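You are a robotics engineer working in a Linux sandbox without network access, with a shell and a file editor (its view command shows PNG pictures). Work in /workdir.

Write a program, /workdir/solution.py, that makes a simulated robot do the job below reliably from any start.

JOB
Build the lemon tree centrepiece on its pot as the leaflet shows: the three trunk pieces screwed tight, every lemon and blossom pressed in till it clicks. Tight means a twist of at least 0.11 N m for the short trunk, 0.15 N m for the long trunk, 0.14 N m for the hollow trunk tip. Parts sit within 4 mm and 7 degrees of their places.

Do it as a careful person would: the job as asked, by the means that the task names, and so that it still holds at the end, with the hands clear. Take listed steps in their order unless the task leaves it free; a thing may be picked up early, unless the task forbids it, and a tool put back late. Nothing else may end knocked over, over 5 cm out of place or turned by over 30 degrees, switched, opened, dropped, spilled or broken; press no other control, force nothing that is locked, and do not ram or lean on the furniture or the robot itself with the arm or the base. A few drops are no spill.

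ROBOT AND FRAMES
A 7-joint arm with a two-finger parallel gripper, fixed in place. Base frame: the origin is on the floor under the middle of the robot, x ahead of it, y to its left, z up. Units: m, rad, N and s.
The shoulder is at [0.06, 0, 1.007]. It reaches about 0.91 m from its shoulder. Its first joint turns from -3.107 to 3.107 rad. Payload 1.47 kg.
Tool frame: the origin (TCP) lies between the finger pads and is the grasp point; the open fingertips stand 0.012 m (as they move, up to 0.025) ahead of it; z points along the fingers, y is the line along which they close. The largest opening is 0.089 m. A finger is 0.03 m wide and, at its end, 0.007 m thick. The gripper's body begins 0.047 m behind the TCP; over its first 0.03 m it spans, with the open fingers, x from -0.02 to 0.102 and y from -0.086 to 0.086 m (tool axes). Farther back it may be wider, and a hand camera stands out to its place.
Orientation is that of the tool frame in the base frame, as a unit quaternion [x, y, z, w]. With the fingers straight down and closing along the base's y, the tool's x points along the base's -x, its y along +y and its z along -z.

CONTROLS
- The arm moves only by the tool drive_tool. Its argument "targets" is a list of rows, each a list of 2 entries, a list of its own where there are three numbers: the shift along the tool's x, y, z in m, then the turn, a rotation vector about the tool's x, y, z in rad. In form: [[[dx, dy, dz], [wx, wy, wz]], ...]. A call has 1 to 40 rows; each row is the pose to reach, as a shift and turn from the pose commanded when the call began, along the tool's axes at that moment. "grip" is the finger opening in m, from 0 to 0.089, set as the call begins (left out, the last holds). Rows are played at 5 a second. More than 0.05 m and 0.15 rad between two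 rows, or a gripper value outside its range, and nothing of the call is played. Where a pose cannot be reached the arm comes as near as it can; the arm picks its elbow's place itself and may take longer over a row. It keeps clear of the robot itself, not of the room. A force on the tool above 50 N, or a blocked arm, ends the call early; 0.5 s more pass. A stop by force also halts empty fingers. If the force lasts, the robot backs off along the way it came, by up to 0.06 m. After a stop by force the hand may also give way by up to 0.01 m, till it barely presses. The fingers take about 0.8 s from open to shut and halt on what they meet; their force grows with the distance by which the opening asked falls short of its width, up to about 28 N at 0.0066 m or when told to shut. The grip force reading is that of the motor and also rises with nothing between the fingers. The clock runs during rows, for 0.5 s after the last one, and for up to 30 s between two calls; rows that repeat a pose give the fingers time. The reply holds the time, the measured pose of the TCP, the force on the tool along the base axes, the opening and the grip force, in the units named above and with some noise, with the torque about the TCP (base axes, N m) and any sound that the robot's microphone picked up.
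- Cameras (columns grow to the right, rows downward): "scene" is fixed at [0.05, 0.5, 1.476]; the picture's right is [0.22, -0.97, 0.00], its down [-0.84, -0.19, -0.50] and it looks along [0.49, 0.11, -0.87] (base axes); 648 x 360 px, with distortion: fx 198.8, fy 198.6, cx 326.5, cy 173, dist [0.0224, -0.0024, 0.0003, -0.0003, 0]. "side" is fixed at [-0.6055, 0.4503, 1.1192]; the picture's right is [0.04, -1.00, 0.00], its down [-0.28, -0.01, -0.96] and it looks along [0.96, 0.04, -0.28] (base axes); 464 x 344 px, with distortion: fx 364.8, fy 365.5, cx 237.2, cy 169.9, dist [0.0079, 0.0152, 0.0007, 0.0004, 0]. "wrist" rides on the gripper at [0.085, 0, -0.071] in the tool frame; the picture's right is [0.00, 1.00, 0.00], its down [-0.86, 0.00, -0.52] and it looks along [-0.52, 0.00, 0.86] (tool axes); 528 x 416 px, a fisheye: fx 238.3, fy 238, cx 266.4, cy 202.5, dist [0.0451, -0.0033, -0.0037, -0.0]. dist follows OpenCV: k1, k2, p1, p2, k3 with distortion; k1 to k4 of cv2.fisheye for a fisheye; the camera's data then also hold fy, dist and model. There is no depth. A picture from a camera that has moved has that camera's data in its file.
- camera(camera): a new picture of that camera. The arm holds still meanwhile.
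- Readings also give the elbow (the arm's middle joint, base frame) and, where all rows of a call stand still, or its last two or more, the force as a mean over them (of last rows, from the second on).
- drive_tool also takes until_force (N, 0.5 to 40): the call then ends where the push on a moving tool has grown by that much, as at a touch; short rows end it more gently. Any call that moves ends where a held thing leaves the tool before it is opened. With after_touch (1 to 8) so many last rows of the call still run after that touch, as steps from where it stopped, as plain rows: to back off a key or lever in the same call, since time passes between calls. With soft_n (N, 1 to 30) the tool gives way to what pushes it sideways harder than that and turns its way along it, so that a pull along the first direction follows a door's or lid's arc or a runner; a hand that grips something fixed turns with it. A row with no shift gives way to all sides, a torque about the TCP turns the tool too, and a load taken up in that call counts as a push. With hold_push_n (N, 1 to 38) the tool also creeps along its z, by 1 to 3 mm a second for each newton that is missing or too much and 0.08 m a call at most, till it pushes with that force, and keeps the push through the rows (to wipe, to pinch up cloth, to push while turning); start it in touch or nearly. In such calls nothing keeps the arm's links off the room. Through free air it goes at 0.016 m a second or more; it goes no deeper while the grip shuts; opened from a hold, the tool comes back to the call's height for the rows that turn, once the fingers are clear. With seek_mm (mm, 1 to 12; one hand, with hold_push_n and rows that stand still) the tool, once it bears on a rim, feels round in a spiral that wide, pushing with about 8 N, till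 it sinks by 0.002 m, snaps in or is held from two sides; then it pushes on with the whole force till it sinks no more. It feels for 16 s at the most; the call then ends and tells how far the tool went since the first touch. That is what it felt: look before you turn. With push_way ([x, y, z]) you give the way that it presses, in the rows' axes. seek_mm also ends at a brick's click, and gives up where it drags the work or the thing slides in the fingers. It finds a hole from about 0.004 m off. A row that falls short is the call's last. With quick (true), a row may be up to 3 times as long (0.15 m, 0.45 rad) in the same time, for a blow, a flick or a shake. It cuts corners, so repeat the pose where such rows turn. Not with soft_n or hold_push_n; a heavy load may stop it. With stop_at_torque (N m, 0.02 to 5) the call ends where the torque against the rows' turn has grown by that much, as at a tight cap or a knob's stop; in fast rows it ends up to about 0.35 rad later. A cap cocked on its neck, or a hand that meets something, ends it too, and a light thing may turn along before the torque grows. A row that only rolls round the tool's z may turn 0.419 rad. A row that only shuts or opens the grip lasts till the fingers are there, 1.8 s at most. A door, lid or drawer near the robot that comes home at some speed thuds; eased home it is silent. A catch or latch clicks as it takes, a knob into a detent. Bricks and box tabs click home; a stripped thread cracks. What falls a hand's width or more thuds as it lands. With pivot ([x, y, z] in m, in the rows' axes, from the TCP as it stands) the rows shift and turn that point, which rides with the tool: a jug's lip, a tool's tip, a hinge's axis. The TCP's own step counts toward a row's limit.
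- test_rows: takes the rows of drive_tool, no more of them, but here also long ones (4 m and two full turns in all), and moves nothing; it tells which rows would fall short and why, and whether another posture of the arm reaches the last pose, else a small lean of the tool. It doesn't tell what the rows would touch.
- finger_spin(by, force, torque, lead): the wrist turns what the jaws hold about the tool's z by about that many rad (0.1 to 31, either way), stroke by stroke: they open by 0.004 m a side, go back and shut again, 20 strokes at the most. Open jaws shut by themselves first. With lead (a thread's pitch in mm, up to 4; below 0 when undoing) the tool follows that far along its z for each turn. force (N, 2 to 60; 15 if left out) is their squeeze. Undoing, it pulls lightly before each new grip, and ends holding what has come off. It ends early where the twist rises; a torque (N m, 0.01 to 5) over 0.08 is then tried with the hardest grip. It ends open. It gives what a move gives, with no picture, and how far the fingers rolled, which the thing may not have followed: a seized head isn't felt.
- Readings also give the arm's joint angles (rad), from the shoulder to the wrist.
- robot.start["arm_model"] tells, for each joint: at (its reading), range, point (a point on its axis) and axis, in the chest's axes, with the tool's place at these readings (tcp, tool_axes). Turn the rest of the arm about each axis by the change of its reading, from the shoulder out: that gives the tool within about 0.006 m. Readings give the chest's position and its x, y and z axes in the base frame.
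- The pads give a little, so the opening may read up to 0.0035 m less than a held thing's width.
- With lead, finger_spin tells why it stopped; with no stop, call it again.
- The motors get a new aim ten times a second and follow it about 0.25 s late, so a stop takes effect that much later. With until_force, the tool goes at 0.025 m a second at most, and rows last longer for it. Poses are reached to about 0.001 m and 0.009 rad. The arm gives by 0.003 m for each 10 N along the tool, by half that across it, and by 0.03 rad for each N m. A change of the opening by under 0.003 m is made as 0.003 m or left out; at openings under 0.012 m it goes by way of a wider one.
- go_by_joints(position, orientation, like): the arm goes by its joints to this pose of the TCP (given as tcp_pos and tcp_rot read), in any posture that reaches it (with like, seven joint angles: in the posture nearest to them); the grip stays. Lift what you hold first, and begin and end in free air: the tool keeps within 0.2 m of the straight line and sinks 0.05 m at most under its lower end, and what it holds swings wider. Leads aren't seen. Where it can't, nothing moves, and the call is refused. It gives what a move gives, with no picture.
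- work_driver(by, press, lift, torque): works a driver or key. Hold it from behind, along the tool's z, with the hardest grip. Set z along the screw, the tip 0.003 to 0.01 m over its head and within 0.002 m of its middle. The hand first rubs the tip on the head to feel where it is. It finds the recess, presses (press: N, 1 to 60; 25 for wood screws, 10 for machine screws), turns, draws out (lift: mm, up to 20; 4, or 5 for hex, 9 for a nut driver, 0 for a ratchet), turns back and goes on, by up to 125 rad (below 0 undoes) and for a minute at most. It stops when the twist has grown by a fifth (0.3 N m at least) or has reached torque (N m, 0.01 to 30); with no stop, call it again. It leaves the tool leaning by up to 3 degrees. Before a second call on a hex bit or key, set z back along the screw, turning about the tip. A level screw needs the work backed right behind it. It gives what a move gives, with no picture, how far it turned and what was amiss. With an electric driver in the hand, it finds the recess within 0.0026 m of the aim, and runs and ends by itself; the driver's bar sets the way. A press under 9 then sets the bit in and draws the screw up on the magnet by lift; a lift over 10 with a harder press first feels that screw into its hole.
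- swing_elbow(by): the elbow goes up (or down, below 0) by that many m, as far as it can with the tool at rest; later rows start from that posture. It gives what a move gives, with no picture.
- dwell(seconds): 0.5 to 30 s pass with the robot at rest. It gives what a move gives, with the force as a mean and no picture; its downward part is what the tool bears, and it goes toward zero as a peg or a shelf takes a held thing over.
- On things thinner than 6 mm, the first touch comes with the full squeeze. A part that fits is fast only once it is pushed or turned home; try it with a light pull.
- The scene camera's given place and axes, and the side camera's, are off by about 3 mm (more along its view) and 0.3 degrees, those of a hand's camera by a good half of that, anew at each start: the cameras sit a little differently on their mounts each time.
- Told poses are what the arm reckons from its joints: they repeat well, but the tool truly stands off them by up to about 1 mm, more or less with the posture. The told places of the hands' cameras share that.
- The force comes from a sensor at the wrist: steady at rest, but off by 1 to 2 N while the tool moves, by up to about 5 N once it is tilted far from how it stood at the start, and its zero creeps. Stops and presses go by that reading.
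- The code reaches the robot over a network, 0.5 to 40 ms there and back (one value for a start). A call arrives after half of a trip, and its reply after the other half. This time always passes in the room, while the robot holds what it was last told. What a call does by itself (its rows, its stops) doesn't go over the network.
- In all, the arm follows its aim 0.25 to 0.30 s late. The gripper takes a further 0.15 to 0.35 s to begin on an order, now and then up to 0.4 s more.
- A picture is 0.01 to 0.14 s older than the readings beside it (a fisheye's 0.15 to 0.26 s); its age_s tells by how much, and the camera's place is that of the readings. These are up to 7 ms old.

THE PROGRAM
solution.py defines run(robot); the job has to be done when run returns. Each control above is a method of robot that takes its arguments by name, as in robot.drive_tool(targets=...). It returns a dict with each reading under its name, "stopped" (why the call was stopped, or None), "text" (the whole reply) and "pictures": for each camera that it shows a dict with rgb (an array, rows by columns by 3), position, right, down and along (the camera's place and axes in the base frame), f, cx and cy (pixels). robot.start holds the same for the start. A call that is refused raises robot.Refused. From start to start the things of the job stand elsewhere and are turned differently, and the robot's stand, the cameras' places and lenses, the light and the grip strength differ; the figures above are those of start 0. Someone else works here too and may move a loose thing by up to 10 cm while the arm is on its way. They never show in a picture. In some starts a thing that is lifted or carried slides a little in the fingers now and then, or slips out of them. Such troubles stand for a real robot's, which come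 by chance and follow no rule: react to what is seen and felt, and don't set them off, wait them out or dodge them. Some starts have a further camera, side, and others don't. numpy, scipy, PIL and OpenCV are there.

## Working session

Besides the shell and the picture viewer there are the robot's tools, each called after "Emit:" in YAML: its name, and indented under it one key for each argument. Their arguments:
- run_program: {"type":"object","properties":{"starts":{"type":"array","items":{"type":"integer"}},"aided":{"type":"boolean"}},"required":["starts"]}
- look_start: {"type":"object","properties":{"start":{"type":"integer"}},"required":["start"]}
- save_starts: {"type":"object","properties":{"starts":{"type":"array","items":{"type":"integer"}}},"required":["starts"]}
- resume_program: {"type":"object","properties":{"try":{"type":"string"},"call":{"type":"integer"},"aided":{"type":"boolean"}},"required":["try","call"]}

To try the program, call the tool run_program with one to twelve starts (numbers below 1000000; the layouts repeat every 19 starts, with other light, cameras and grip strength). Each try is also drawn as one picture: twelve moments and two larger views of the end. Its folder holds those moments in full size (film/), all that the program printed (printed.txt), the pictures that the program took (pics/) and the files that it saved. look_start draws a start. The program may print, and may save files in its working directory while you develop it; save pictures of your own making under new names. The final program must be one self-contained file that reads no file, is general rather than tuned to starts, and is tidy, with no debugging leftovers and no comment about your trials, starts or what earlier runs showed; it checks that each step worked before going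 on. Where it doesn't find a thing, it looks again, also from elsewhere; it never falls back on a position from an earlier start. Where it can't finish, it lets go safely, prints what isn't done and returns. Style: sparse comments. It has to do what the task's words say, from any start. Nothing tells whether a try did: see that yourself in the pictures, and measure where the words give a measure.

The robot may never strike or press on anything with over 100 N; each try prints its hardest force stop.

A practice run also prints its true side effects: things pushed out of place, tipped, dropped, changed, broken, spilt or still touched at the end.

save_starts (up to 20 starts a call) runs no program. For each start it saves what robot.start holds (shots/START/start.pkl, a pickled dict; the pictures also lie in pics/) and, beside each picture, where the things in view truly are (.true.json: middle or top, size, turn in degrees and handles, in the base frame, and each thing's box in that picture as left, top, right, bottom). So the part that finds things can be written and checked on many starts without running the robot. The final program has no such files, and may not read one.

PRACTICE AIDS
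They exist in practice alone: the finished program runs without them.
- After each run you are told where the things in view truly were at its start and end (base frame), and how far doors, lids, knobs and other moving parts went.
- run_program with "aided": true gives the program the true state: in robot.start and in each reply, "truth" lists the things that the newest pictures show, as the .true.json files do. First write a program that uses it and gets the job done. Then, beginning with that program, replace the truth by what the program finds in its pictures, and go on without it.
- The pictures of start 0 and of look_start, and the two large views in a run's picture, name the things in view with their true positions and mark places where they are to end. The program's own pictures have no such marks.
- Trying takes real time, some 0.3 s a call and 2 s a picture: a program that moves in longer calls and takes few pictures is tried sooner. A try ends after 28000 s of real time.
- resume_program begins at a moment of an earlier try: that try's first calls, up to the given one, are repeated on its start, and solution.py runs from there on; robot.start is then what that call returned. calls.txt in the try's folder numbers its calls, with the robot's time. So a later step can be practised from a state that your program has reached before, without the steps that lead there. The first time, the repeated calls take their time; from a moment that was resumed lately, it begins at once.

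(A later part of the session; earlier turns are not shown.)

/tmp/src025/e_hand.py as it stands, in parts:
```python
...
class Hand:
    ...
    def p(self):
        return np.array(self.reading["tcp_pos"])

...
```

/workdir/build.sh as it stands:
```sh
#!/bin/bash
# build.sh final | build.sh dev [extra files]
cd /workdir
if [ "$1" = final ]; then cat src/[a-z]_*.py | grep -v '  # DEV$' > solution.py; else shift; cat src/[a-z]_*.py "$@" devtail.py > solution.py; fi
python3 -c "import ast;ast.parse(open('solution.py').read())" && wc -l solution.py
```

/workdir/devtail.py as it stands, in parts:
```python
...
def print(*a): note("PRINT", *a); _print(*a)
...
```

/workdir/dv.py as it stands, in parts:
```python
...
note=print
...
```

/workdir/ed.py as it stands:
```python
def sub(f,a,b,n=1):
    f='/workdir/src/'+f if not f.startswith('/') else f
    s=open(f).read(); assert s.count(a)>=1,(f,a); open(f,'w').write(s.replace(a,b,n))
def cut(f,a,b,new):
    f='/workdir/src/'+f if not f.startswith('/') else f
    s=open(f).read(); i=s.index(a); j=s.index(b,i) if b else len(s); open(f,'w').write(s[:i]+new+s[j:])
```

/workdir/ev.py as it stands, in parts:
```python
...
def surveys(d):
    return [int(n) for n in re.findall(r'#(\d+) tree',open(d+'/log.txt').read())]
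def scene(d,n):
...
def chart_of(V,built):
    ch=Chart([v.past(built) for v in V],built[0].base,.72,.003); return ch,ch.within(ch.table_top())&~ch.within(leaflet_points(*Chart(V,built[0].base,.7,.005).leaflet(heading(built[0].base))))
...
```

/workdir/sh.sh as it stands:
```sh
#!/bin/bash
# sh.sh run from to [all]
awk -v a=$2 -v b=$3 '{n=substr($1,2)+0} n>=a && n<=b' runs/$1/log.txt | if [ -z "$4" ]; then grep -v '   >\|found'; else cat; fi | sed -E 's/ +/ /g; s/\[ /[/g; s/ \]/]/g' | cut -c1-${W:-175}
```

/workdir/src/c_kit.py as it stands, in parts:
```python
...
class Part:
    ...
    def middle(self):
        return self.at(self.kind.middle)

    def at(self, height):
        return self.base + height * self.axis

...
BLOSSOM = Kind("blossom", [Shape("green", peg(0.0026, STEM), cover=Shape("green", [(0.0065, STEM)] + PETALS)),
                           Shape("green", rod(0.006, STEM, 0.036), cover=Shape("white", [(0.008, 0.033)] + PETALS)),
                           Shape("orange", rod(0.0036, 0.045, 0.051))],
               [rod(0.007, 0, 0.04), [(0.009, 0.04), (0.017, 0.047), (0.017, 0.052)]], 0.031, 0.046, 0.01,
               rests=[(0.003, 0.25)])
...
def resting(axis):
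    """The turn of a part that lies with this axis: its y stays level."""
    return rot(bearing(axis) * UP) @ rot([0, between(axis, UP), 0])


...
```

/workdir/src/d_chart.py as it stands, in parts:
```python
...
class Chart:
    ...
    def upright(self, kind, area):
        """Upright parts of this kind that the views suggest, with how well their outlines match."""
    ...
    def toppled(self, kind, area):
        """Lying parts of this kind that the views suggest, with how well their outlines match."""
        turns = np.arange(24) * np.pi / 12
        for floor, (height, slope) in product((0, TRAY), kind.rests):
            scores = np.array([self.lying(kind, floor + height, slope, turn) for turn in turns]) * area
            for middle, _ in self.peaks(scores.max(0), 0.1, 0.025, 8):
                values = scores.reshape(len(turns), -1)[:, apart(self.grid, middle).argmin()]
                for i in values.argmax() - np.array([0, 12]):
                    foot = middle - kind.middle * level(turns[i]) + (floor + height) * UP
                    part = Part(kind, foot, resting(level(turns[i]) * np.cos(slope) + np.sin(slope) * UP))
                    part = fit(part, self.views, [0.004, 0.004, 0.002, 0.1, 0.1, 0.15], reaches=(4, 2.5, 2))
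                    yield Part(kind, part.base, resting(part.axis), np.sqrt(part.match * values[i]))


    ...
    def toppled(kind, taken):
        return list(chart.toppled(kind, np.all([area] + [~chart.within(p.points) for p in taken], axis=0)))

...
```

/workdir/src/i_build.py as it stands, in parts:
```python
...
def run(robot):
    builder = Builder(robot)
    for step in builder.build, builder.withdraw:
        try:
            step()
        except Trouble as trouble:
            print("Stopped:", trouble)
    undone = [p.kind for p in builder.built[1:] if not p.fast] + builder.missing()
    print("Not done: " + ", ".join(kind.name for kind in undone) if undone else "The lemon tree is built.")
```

```bash
cd /workdir && cat > /tmp/b2.py <<'EOF'
import sys; sys.path.insert(0,'/workdir')
from ev import *
for d in sorted(glob.glob('/workdir/runs/02[2345]*')):
  try: ns=surveys(d)
  except Exception: continue
  for n in ns:
    try: V,built,T=scene(d,n)
    except Exception: continue
    if not any(t['name']=='blossom pick' for t in T): continue
    if n==ns[0] and int(d[-2:])%2: continue
    ch,area=chart_of(V,built); out=[]
    B=[t for t in T if t['name']=='blossom pick']
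    C=list(ch.upright(BLOSSOM,area))+list(ch.toppled(BLOSSOM,area))
    for t in B:
        m=[p for p in C if np.linalg.norm(p.at(.0255)-t['centre'])<.02]
        out.append('t%d:%.2f/%.2f'%(t['tilt'],max([p.match for p in m if p.upright],default=0),max([p.match for p in m if not p.upright],default=0)))
    F=[p for p in C if all(np.linalg.norm(p.at(.0255)-t['centre'])>.035 for t in B)]
    fl=max([p for p in F if not p.upright],key=lambda p:p.match,default=None)
    print(d[-11:],n,len(V),' '.join(out),'| false %.2f/%.2f'%(max([p.match for p in F if p.upright],default=0),fl.match if fl else 0),fl.middle.round(2) if fl else '',flush=True)
EOF
timeout 570 python3 /tmp/b2.py
```

```text
023_start45 348 13 t75:0.00/0.43 t180:0.00/0.22 t75:0.00/0.47 t75:0.00/0.51 | false 0.00/0.31 [0.27 0.79 0.77]
023_start46 76 9 t0:0.45/0.18 t0:0.47/0.00 t0:0.55/0.00 t0:0.47/0.00 | false 0.12/0.26 [0.7  0.53 0.75]
023_start46 347 13 t75:0.00/0.48 t75:0.00/0.55 t0:0.46/0.00 t75:0.00/0.53 | false 0.13/0.26 [0.83 0.47 0.75]
023_start47 366 13 t75:0.00/0.46 t75:0.00/0.00 t0:0.40/0.00 t75:0.00/0.49 | false 0.00/0.30 [0.75 0.53 0.75]
023_start48 75 9 t0:0.57/0.00 t0:0.54/0.00 t0:0.48/0.00 t0:0.52/0.00 | false 0.00/0.23 [0.65 0.39 0.75]
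023_start48 361 13 t75:0.00/0.43 t75:0.00/0.51 t0:0.49/0.00 t75:0.00/0.49 | false 0.00/0.25 [ 0.69 -0.19  0.75]
023_start49 363 13 t75:0.00/0.41 t0:0.38/0.00 t75:0.00/0.43 t75:0.00/0.53 | false 0.00/0.27 [ 0.8  -0.34  0.75]
023_start50 76 9 t0:0.38/0.00 t0:0.38/0.00 t0:0.34/0.00 t0:0.37/0.00 | false 0.00/0.27 [ 0.63 -0.12  0.75]
023_start50 345 13 t75:0.00/0.00 t75:0.00/0.44 t0:0.37/0.00 t75:0.00/0.44 | false 0.14/0.29 [ 0.63 -0.13  0.75]
024_start52 75 9 t0:0.47/0.00 t0:0.40/0.00 t0:0.45/0.00 t0:0.45/0.00 | false 0.00/0.29 [ 0.82 -0.09  0.75]
024_start52 198 9 t0:0.43/0.00 t0:0.42/0.00 t75:0.00/0.48 | false 0.14/0.27 [ 0.82 -0.08  0.75]
024_start52 1317 9 t0:0.44/0.00 t0:0.45/0.00 t75:0.00/0.53 | false 0.12/0.25 [0.59 0.46 0.75]
024_start54 76 9 t0:0.48/0.00 t0:0.46/0.00 t0:0.58/0.00 t0:0.47/0.00 | false 0.00/0.27 [ 0.79 -0.2   0.75]
024_start54 172 9 t0:0.48/0.00 t0:0.45/0.00 t0:0.53/0.00 t0:0.46/0.00 | false 0.00/0.26 [ 0.82 -0.17  0.75]
024_start55 190 9 t0:0.40/0.00 t75:0.00/0.37 t0:0.51/0.00 t75:0.00/0.00 | false 0.00/0.27 [ 0.49 -0.64  0.75]
024_start56 75 9 t0:0.41/0.00 t0:0.36/0.00 t0:0.33/0.00 t0:0.34/0.00 | false 0.00/0.26 [ 0.61 -0.29  0.75]
024_start62 76 9 t0:0.54/0.17 t0:0.50/0.18 t0:0.46/0.00 t0:0.43/0.00 | false 0.00/0.26 [ 0.71 -0.32  0.75]
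024_start62 190 9 t0:0.58/0.15 t0:0.58/0.17 t0:0.47/0.00 t75:0.00/0.52 | false 0.00/0.24 [ 0.71 -0.32  0.75]
024_start62 862 9 t0:0.52/0.20 t0:0.53/0.17 t0:0.47/0.00 t75:0.00/0.53 | false 0.00/0.25 [0.72 0.26 0.75]
024_start62 1152 9 t75:0.00/0.53 | false 0.00/0.26 [0.62 0.23 0.75]
024_start62 1215 9 t75:0.00/0.53 | false 0.00/0.25 [0.62 0.23 0.75]
024_start62 1277 9 t75:0.00/0.53 | false 0.00/0.25 [0.61 0.27 0.75]
024_start62 1340 9 t75:0.00/0.55 | false 0.00/0.26 [0.69 0.22 0.75]
024_start62 1402 9 t75:0.00/0.54 | false 0.00/0.26 [0.69 0.22 0.75]
024_start62 1865 9 t75:0.00/0.55 | false 0.00/0.23 [0.61 0.35 0.75]
024_start62 1931 9 t75:0.00/0.55 | false 0.00/0.20 [0.61 0.36 0.75]
024_start62 1997 9 t75:0.00/0.56 | false 0.00/0.22 [0.61 0.36 0.75]
024_start62 2063 9 t75:0.00/0.53 | false 0.00/0.24 [0.61 0.35 0.75]
024_start62 2129 9 t75:0.00/0.53 | false 0.00/0.23 [0.61 0.35 0.75]
025_start64 75 9 t0:0.54/0.00 t0:0.40/0.00 t0:0.47/0.00 t0:0.42/0.00 | false 0.00/0.25 [0.78 0.03 0.75]
025_start66 75 9 t0:0.40/0.00 t0:0.45/0.00 t0:0.47/0.00 t0:0.55/0.00 | false 0.00/0.27 [0.78 0.48 0.75]
025_start68 76 9 t0:0.46/0.00 t0:0.44/0.00 t0:0.43/0.00 t0:0.39/0.00 | false 0.00/0.26 [ 0.83 -0.3   0.75]
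025_start70 75 9 t0:0.33/0.00 t0:0.30/0.00 t0:0.37/0.00 t0:0.40/0.00 | false 0.10/0.28 [ 0.75 -0.13  0.75]
025_start71 1304 9 t0:0.49/0.00 t0:0.45/0.00 t0:0.40/0.00 | false 0.10/0.26 [0.52 0.38 0.75]
025_start72 75 9 t0:0.33/0.00 t0:0.18/0.00 t0:0.16/0.00 t0:0.37/0.00 | false 0.00/0.29 [0.77 0.29 0.75]
025_start72 918 9 t0:0.16/0.00 | false 0.00/0.26 [0.35 0.47 0.75]
025_start72 984 9 t0:0.15/0.00 | false 0.00/0.25 [0.34 0.47 0.75]
```

```bash
cd /workdir && cat > /tmp/e2.py <<'EOF'
import sys; sys.path.insert(0,'/workdir')
from ed import *
sub('d_chart.py','''                    yield Part(kind, part.base, resting(part.axis), np.sqrt(part.match * values[i]))''','''                    yield Part(kind, part.base, resting(part.axis), trust * np.sqrt(part.match * values[i]))''')
sub('d_chart.py','''        turns = np.arange(24) * np.pi / 12
''','''        turns, trust = np.arange(24) * np.pi / 12, 0.65 if kind is BLOSSOM else 1.0
''')
EOF
python3 /tmp/e2.py; timeout 300 python3 ev.py 025_start72 023:1 2>&1 | tail; ./sh.sh 025_start68 1610 1680 all | grep -v 'found' | cut -c1-150 | awk 'NR<8 || !/ > /'; cat runs/025_start68/printed.txt
```

```text
025_start72 75 9 3s 
025_start72 918 9 2s 
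025_start72 984 9 3s 
023_start45 348 13 14s lemon~0.68/5; blossom~0.33/4; blossom~0.30/6; blossom~0.22/2; FALSE blossom ly 0.14 e3; short t~0.68/4; trunk t~0.70/4; MISS blossom pick t180 [0.445, 0.261, 0.765]
023_start46 347 13 15s lemon~0.69/2; lemon~0.66/2; lemon~0.57/1; blossom~0.36/2; blossom~0.34/2; blossom~0.31/2; short t~0.49/2
023_start47 366 13 14s blossom~0.32/3; blossom~0.31/2; blossom~0.19/2; trunk t~0.76/2
023_start48 361 13 15s lemon~0.68/2; lemon~0.58/2; blossom~0.34/3; blossom~0.32/1; blossom~0.28/1; trunk t~0.81/1
023_start49 363 13 16s lemon~0.71/1; lemon~0.64/2; lemon~0.63/3; blossom~0.35/2; blossom~0.28/1; blossom~0.27/3; FALSE trunk tip ly 0.43 e1000
023_start50 345 13 16s lemon~0.61/2; lemon~0.60/2; blossom~0.29/2; blossom~0.28/3; blossom~0.20/2; trunk t~0.80/2
#1610 > drive t2219 [569.8 7.6 1042.6] F [-0.7 -0.3 0.8] Tz -0.01 w 0.0529 
#1610 plan leafy lemon [0.6505 0.5489 0.7397] score 1.23 tilt 0.45 entry 0.013
#1610 detours ()
#1611 > drive 0.063 t2220 [569.7 7.8 1042.1] M [-0.7 -0.4 1.1] Tz -0.01 w 0.0626 
#1612 > drive t2225 [639.6 533.2 870.8] F [-0.2 -1.3 0.4] Tz 0.01 w 0.0626 
#1613 > go_by t2226 [637.7 534. 870.8] F [-0.2 -1.4 0.9] Tz 0.01 w 0.0626 
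#1614 > drive t2227 [649.7 544.2 863.4] F [-0.6 -1.4 -0.4] Tz -0.01 w 0.0626 
#1616 measure leafy lemon [1.2 1.8 -1.2] [0. 0. 0.] 0.74 [0.6517 0.5507 0.7385] 
#1616 measure leafy lemon [1.2 1.8 -1.2] [0. 0. 0.] 0.74 [0.6517 0.5507 0.7385] 
#1616 PRINT Setback: there is no free way
#1655 tree [-8. -4. 2.3] 0.32191786
#1655 round 9 1 1 []
#1668 round 12 1 1 []
Setback: the lemon does not go in
Setback: there is no free way
The lemon tree is built.
```

```bash
cd /workdir && cat mock.py; cat stress.py
```

```text
"""Kinematic stand-in for the robot: tests planning and control flow without pictures."""
import sys,time,re,builtins
builtins.mm=lambda v:np.round(np.asarray(v)*1e3,1); builtins.versus=lambda *a:''
import dv
from dv import *
G=dv.__dict__
class Robot:
    class Refused(Exception): pass
    def __init__(s):
        s.p=np.array([.52,-.05,1.03]); s.R=orientation(0); s.w=.0888; s.F=0; s.tz=0; s.n=0; s.q=posture(s.p,s.R); s.looks=0
        s.start=s.read(); s.start['pictures']={'wrist':dict(right=s.R[:,1],down=s.R[:,0],along=-s.R[:,2],position=s.p)}
    def read(s,text='',stopped=None,**k):
        s.n+=1; q=posture(s.p,s.R); s.q=s.q if q is None else q
        return {'tcp_pos':s.p.copy(),'tcp_rot':Rotation.from_matrix(s.R).as_quat(),'width':s.w,'force':[0,0,s.F],'ft_torque':[0,0,s.tz],'joint angles':s.q,'text':text,'stopped':stopped,**k}
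    def go_by_joints(s,position,orientation,like): s.p=np.array(position); s.R=Rotation.from_quat(orientation).as_matrix(); s.F=0; return s.read()
    def dwell(s,seconds): return s.read()
    def finger_spin(s,**k): s.p[2]-=.005; return s.read(stopped='x',**{'fingers rolled':25})
    def drive_tool(s,targets,grip=None,**k):
        d,w=map(np.array,targets[-1]); s.p=s.p+s.R@d; s.R=s.R@rot(w); text=''
        s.tz=.3 if abs(w[2])>.02 and s.w<.001 else 0
        if grip is not None: s.w=grip if grip>0 or B.held is None else B.held.kind.width
        s.F=0
        if B.held is not None and s.floor is not None:
            s.F=max(0,(s.floor-(s.p+s.R@B.held.base)[2])*1800)
            if s.F>8 and B.held.kind not in TRUNKS+WREATHS: text='heard: snap'
        return s.read(text)
    floor=None
def trial(scene,verbose=False):
    global B
    pot,leaf,front,table,trays,parts=scene
    robot=Robot(); B=Builder(robot); log=[]
    G['note']=lambda *a: log.append(' '.join(map(str,a))) if a[0]=='plan' else None
    def look(): robot.looks+=1; return V()
    class V:
        def __init__(s): s.tcp,s.tool,s.eye,s.round_fingers=robot.p,robot.R,robot.p,None
        def past(s,a): return s
        limited_to=past
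    B.hand.look=look; G['fit']=lambda g,*a,**k:Part(g.kind,g.base,g.turn,.8); G['is_gone']=lambda *a:False; G['trace']=lambda *a:(np.zeros((1,3)),0,0,np.zeros(1))
    B.find_pot=lambda:None; B.calibrate_on=lambda p:None; B.survey=lambda:None
    B.built=[Part(POT,pot)]; B.front=front; B.table=table; B.fixed=np.r_[leaflet_points(leaf,front),fence_points(table),trays]; B.loose=[copy(p) for p in parts]
    ap=B.approach
    def approach(seat,spin): robot.floor=None; ap(seat,spin); robot.floor=seat.place.base[2]+THREAD*(seat.kind in TRUNKS and seat.entry>0)
    B.approach=approach; lg=B.let_go
    def let_go(z): lg(z); robot.floor=None
    B.let_go=let_go; t=time.time()
    try: B.build(); res='ok'
    except Trouble as e: res='FAIL %s at %d'%(e,len(B.built))
    short=' '.join('%s%s/%s%s'%(l.split()[1][:2],*re.search(r'score (\S+) tilt (\S+)',l).groups(),'*' if l.endswith('entry 0.0') else '') for l in log)
    print(res,'calls',robot.n,'looks',robot.looks,'%.0fs'%(time.time()-t),short if verbose or res!='ok' else re.findall(r'\S+\*',short),flush=True)
def scene_of(run,rng=(40,66)):
    d=glob.glob('/workdir/runs/*'+run)[-1]; f='/tmp/scene_%s.pkl'%os.path.basename(d)
    if not os.path.exists(f):
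        G['note']=lambda *a:None
        pot=np.array(re.search(r'mount .*\] \[(.*)\]',open(d+'/log.txt').read()).group(1).split(),float)
        import ev; vs=ev.scene(d,ev.surveys(d)[0])[0]; ch=Chart([v.past([Part(POT,pot)]) for v in vs],pot,.72,.003); T=ch.table_top()
        leaf,front=Chart(vs,pot,.7,.005).leaflet(heading(pot))
        pickle.dump((pot,leaf,front,T,ch.trays(ch.within(T)),[(p.kind.name,p.base,p.turn) for p in identify(ch,ch.within(T),KIT)]),open(f,'wb'))
    s=pickle.load(open(f,'rb')); return (*s[:5],[Part(KINDS[n],b,t) for n,b,t in s[5]])
if __name__=='__main__':
    for run,sc in [(r,scene_of(r)) for r in sys.argv[1:]]: print(run,end=' '); trial(sc,True)
"""Random toppled parts at random stages, on the kinematic stand-in. stress.py first last"""
from mock import *
import mock
ORDER=[SHORT_TRUNK,LARGE_WREATH,LONG_TRUNK]+[LEMON]*4+[BLOSSOM]*4+[SMALL_WREATH,TRUNK_TIP]+[LEMON]*3+[LEAFY_LEMON]
SCENES=sorted(f[11:-4] for f in glob.glob('/tmp/scene_*.pkl'))
class Done(Exception): pass
class R2(Robot):
    events=None
    def go_by_joints(s,position,orientation,like):
        r=Robot.go_by_joints(s,position,orientation,like); s.q=np.array(like); r['joint angles']=s.q; return r
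    def read(s,text='',stopped=None,**k):
        q=getattr(s,'q',None); r=Robot.read(s,text,stopped,**k); return r
    def drive_tool(s,targets,grip=None,**k):
        B=mock.B; q=s.q.copy(); cloud=B.cloud(B.origin if B.held is None else None)
        for d,w in targets[::-2][::-1]:
            p,R=s.p+s.R@d,s.R@rot(w); n=posture(p,R,q)
            if n is None: s.events.append('short@%s'%np.round(q,1)); break
            q=n
            if np.linalg.norm(targets[-1][0])>.02 and s.floor is None and B.built[-1].fast and (B.held is None or p[2]>.83):
                if clearance(cloud,p,R,s.w,None)<=0: s.events.append('HIT%s'%np.round(p,3)); break
        return Robot.drive_tool(s,targets,grip,**k)
def case(seed,verbose=False):
    rng=np.random.default_rng(seed); name=SCENES[seed%len(SCENES)]; pot,leaf,front,table,trays,parts=scene_of(name)
    robot=R2(); robot.events=ev=[]; B=mock.B=Builder(robot); log=[]
    G['note']=lambda *a: log.append(' '.join(map(str,a))) if a[0] in('plan','detours') else None
    G['print']=lambda *a: ev.append(str(a[1])[:24])
    class V:
        def __init__(s): s.tcp,s.tool,s.eye,s.round_fingers=robot.p,robot.R,robot.p,None
        def past(s,a): return s
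        limited_to=past
    B.hand.look=V; G['fit']=lambda g,*a,**k:Part(g.kind,g.base,g.turn,.8); G['is_gone']=lambda *a:False; G['trace']=lambda *a:(np.zeros((1,3)),0,0,np.zeros(1))
    B.find_pot=lambda:None; B.calibrate_on=lambda p:None; B.survey=lambda:B.travel(*[B.outlook(heading(pot)+a,.38,1.05,2.9) for a in (-1.1,1.1,0)])
    B.built=[Part(POT,pot,fast=True)]; B.front=front; B.table=table; B.fixed=np.r_[leaflet_points(leaf,front),fence_points(table),trays]; B.loose=[copy(p) for p in parts]
    ap=B.approach
    def approach(seat,spin): robot.floor=None; ap(seat,spin); robot.floor=seat.place.base[2]+THREAD*(seat.kind in TRUNKS and seat.entry>0)
    B.approach=approach; lg=B.let_go
    def let_go(z): lg(z); robot.floor=None
    B.let_go=let_go
    stage=int(rng.choice([0,2,3,4,5,6,7,8,9,10,12,13,14,15,16,16])); mount=B.mount; info={}
    def fake(seats):
        kind=seats[0].kind; k=len(B.built)-1
        parts=sorted((p for p in B.loose if p.kind is kind),key=lambda p:apart(p.base,SHOULDER)); part=parts[min(len(seats),len(parts))-1]
        if k<stage:
            seat=max(seats,key=lambda s:apart(s.place.base,SHOULDER)); seats.remove(seat); B.loose.remove(part); p=seat.place; p.fast=True; B.built.append(p); return p
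        others=B.cloud(part); h,slope=kind.rests[rng.integers(len(kind.rests))]
        for _ in range(200):
            c=part.base+rng.uniform(.03,.13)*level(rng.uniform(0,6.3)); a=rng.uniform(0,6.3); floor=TABLE+TRAY*(len(trays)>0 and apart(trays,c).min()<.006)
            new=Part(kind,np.r_[c[:2],floor+h]-kind.middle*level(a),resting(level(a)*np.cos(slope)+np.sin(slope)*UP))
            near=others[(apart(others,c)<.1)&(others[:,2]>floor+.002)]
            if cv2.pointPolygonTest(table,(float(c[0]),float(c[1])),True)>.04 and cdist(near,new.points).min(initial=1)>.004 and (c-leaf)@level(front)<-.03: break
        part.base,part.turn=new.base,new.turn; info.update(kind=kind.name,r=apart(c,SHOULDER),rel=wrap(a-heading(c)),gap=cdist(near,new.points).min(initial=1),tree=apart(c,pot))
        while part in B.loose or any(not p.upright for p in B.loose):
            mount(seats)
            if not seats: break
        raise Done
    B.mount=fake; t=time.time()
    try: B.build()
    except Done: res='ok'
    except Trouble as e: res='FAIL %s'%e
    if any(not p.upright for p in B.loose): res+=' LEFT'
    builtins.print(seed,name[-2:],'k%d'%stage,res,info['kind'][:5],'r%.2f rel%.1f gap%.3f tree%.2f'%(info['r'],info['rel'],info['gap'],info['tree']),'%.0fs'%(time.time()-t),[l[8:] for l in log if l.startswith('detours') and '()' not in l],re.findall(r'tilt (\S+)',' '.join(log))[-2:],ev[:6],flush=True)
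    return B

if __name__=='__main__':
    for seed in range(int(sys.argv[1]),int(sys.argv[2])): case(seed)
```

```bash
cd /workdir; cat devtail.py
```

```text
# ================= dev harness
import pickle, traceback, time
np.set_printoptions(precision=4, suppress=True, linewidth=220)
_log = open("log.txt", "w"); _meta = []; _state = {"n": 0, "truth": None}
def note(*a): _log.write("#%d " % _state["n"] + " ".join(map(str, a)) + "\n"); _log.flush()
def mm(v): return np.round(np.asarray(v) * 1e3, 1)
_print = print
def print(*a): note("PRINT", *a); _print(*a)
_KNOWN = ('time_s','tcp_pos','tcp_rot','force','ft_torque','width','grasp_force','joint angles','elbow','chest position','chest axes',"joints allow a turn about the tool's z of",'mean force','stopped')
class Spy:
    def __init__(s, robot): s.r = robot; s.start = robot.start; s.Refused = robot.Refused
    def __getattr__(s, name):
        def call(**k):
            try: r = getattr(s.r, name)(**k)
            except s.Refused as e: note("   REFUSED", name, e); raise
            _state["n"] += 1
            if name == "camera": _state["truth"] = r.get("truth"); return r
            if name != "test_rows":
                extra = [l[:130] for l in r["text"].split("\n") if l.split(":")[0] not in _KNOWN]
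                opts = {a: b for a, b in k.items() if a not in ("targets", "position", "orientation", "like", "seconds")}
                if name != "dwell" or extra:
                    note("  >", name[:5], *opts.values(), "t%.0f" % r["time_s"], mm(r["tcp_pos"]), "M" if "mean force" in r else "F", np.round(r.get("mean force", r["force"]), 1), "Tz", r["ft_torque"][2], "w", r["width"], (r["stopped"] or "")[:70], extra or "")
            return r
        return call
_look = Hand.look
def _spy_look(self, *a, **k):
    v = _look(self, *a, **k); v.n = _state["n"]; v.truth = _state["truth"]
    _meta.append((v.n, self.p, self.R, self.width, self.mount.copy(), self.tint, v.truth)); return v
Hand.look = _spy_look
_run = run
def run(robot):
    t0 = time.time()
    try: _run(Spy(robot))
    except BaseException: note(traceback.format_exc()); raise
    finally: pickle.dump(_meta, open("meta.pkl", "wb")); note("END real %.0f s" % (time.time() - t0))
_NAME = {LEMON:'lemon pick',BLOSSOM:'blossom pick',SHORT_TRUNK:'short trunk',LONG_TRUNK:'long trunk',TRUNK_TIP:'hollow trunk tip',LARGE_WREATH:'large leaf wreath',SMALL_WREATH:'small leaf wreath'}
_MID = {LEMON:.037,BLOSSOM:.0255,SHORT_TRUNK:.039,LONG_TRUNK:.053,TRUNK_TIP:.023,LARGE_WREATH:.015,SMALL_WREATH:.015}
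def versus(part, view):
    T = [t for t in (getattr(view, "truth", None) or []) if t["name"] == _NAME.get(part.kind)]
    if not T: return ""
    c = part.at(_MID[part.kind]); t = min(T, key=lambda t: np.linalg.norm(c - t["centre"]))
    return "| true-me %s tilt %s/%.1f" % (mm(t["centre"] - c), t.get("tilt"), np.degrees(between(part.axis, UP)))

# resume support: DONE parts are taken as built (from truth), MOUNT/TINT known
def resume_with(count, mount, tint, pot_xy, first=None):
    global _run
    def go(robot):
        robot.start["pictures"] = robot.camera(camera="wrist")["pictures"]
        b = Builder(robot); b.hand.mount = np.array(mount); b.hand.tint = np.array(tint)
        T = robot.camera(camera="scene")["truth"] + robot.camera(camera="wrist")["truth"]
        c = np.r_[pot_xy, TABLE]
        yaw = lambda name: rot(np.radians([t["yaw"] for t in T if t["name"] == name][0]) * UP)
        stack = [Part(POT, c)]
        for i, kind in enumerate([SHORT_TRUNK, LARGE_WREATH, LONG_TRUNK] + [LEMON] * 4 + [BLOSSOM] * 4 + [SMALL_WREATH, TRUNK_TIP] + [LEMON] * 3):
            if i >= count: break
            if kind is SHORT_TRUNK: p = Part(kind, c + .07 * UP)
            elif kind is LARGE_WREATH: p = big = Part(kind, c + .102 * UP, yaw("large leaf wreath"))
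            elif kind is LONG_TRUNK: p = Part(kind, c + .132 * UP)
            elif kind is SMALL_WREATH: p = sm = Part(kind, c + .192 * UP, yaw("small leaf wreath"))
            elif kind is TRUNK_TIP: p = Part(kind, c + .222 * UP)
            elif i < 7: p = Part(kind, big.base + big.turn @ LOWER_SOCKETS[i - 3] - SOCKET * UP)
            elif i < 11: p = Part(kind, big.base + big.turn @ BLOSSOM_SOCKETS[i - 7] - SOCKET * UP)
            else: p = Part(kind, sm.base + sm.turn @ UPPER_SOCKETS[i - 13] - SOCKET * UP)
            p.fast = True; stack.append(p)
        b.built = list(stack); todo = stack[1:]
        b.find_pot = lambda: None; b.calibrate_on = lambda pot: None
        mount0 = b.mount
        def fake(seats):
            if todo:
                p = todo.pop(0); seats.remove(min(seats, key=lambda s: apart(s.place.base, p.base))); return p
            return mount0(seats)
        b.mount = fake
        if first: first(b)
        try: b.build()
        except Trouble as t: print("Not done:", t)
    _run = go
```

```bash
cd /workdir && cat > /tmp/e3.py <<'EOF'
import sys; sys.path.insert(0,'/workdir')
from ed import *
sub('i_build.py','''        except Trouble as trouble:
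            print("Stopped:", trouble)''','''        except Exception as trouble:
            note(traceback.format_exc())  # DEV
            print("Stopped:", trouble)''')
EOF
python3 /tmp/e3.py; python3 mock.py 021_start43 | cut -c1-250 && ./build.sh dev && rm -rf /tmp/src026 && cp -r src /tmp/src026
```

```text
021_start43 ok calls 622 looks 141 27s le1.49/0.15* sh1.31/-0.00 la1.38/0.00 lo1.52/-0.00 le1.48/-0.00 le1.40/0.15 le1.39/0.15 le1.17/0.15 bl0.65/0.30 bl0.64/0.30 bl0.52/0.30 bl1.51/0.15* bl0.49/0.30 sm1.37/0.00 tr1.18/-0.15 le1.43/0.15 le1.42/-0.00 
1751 solution.py
```

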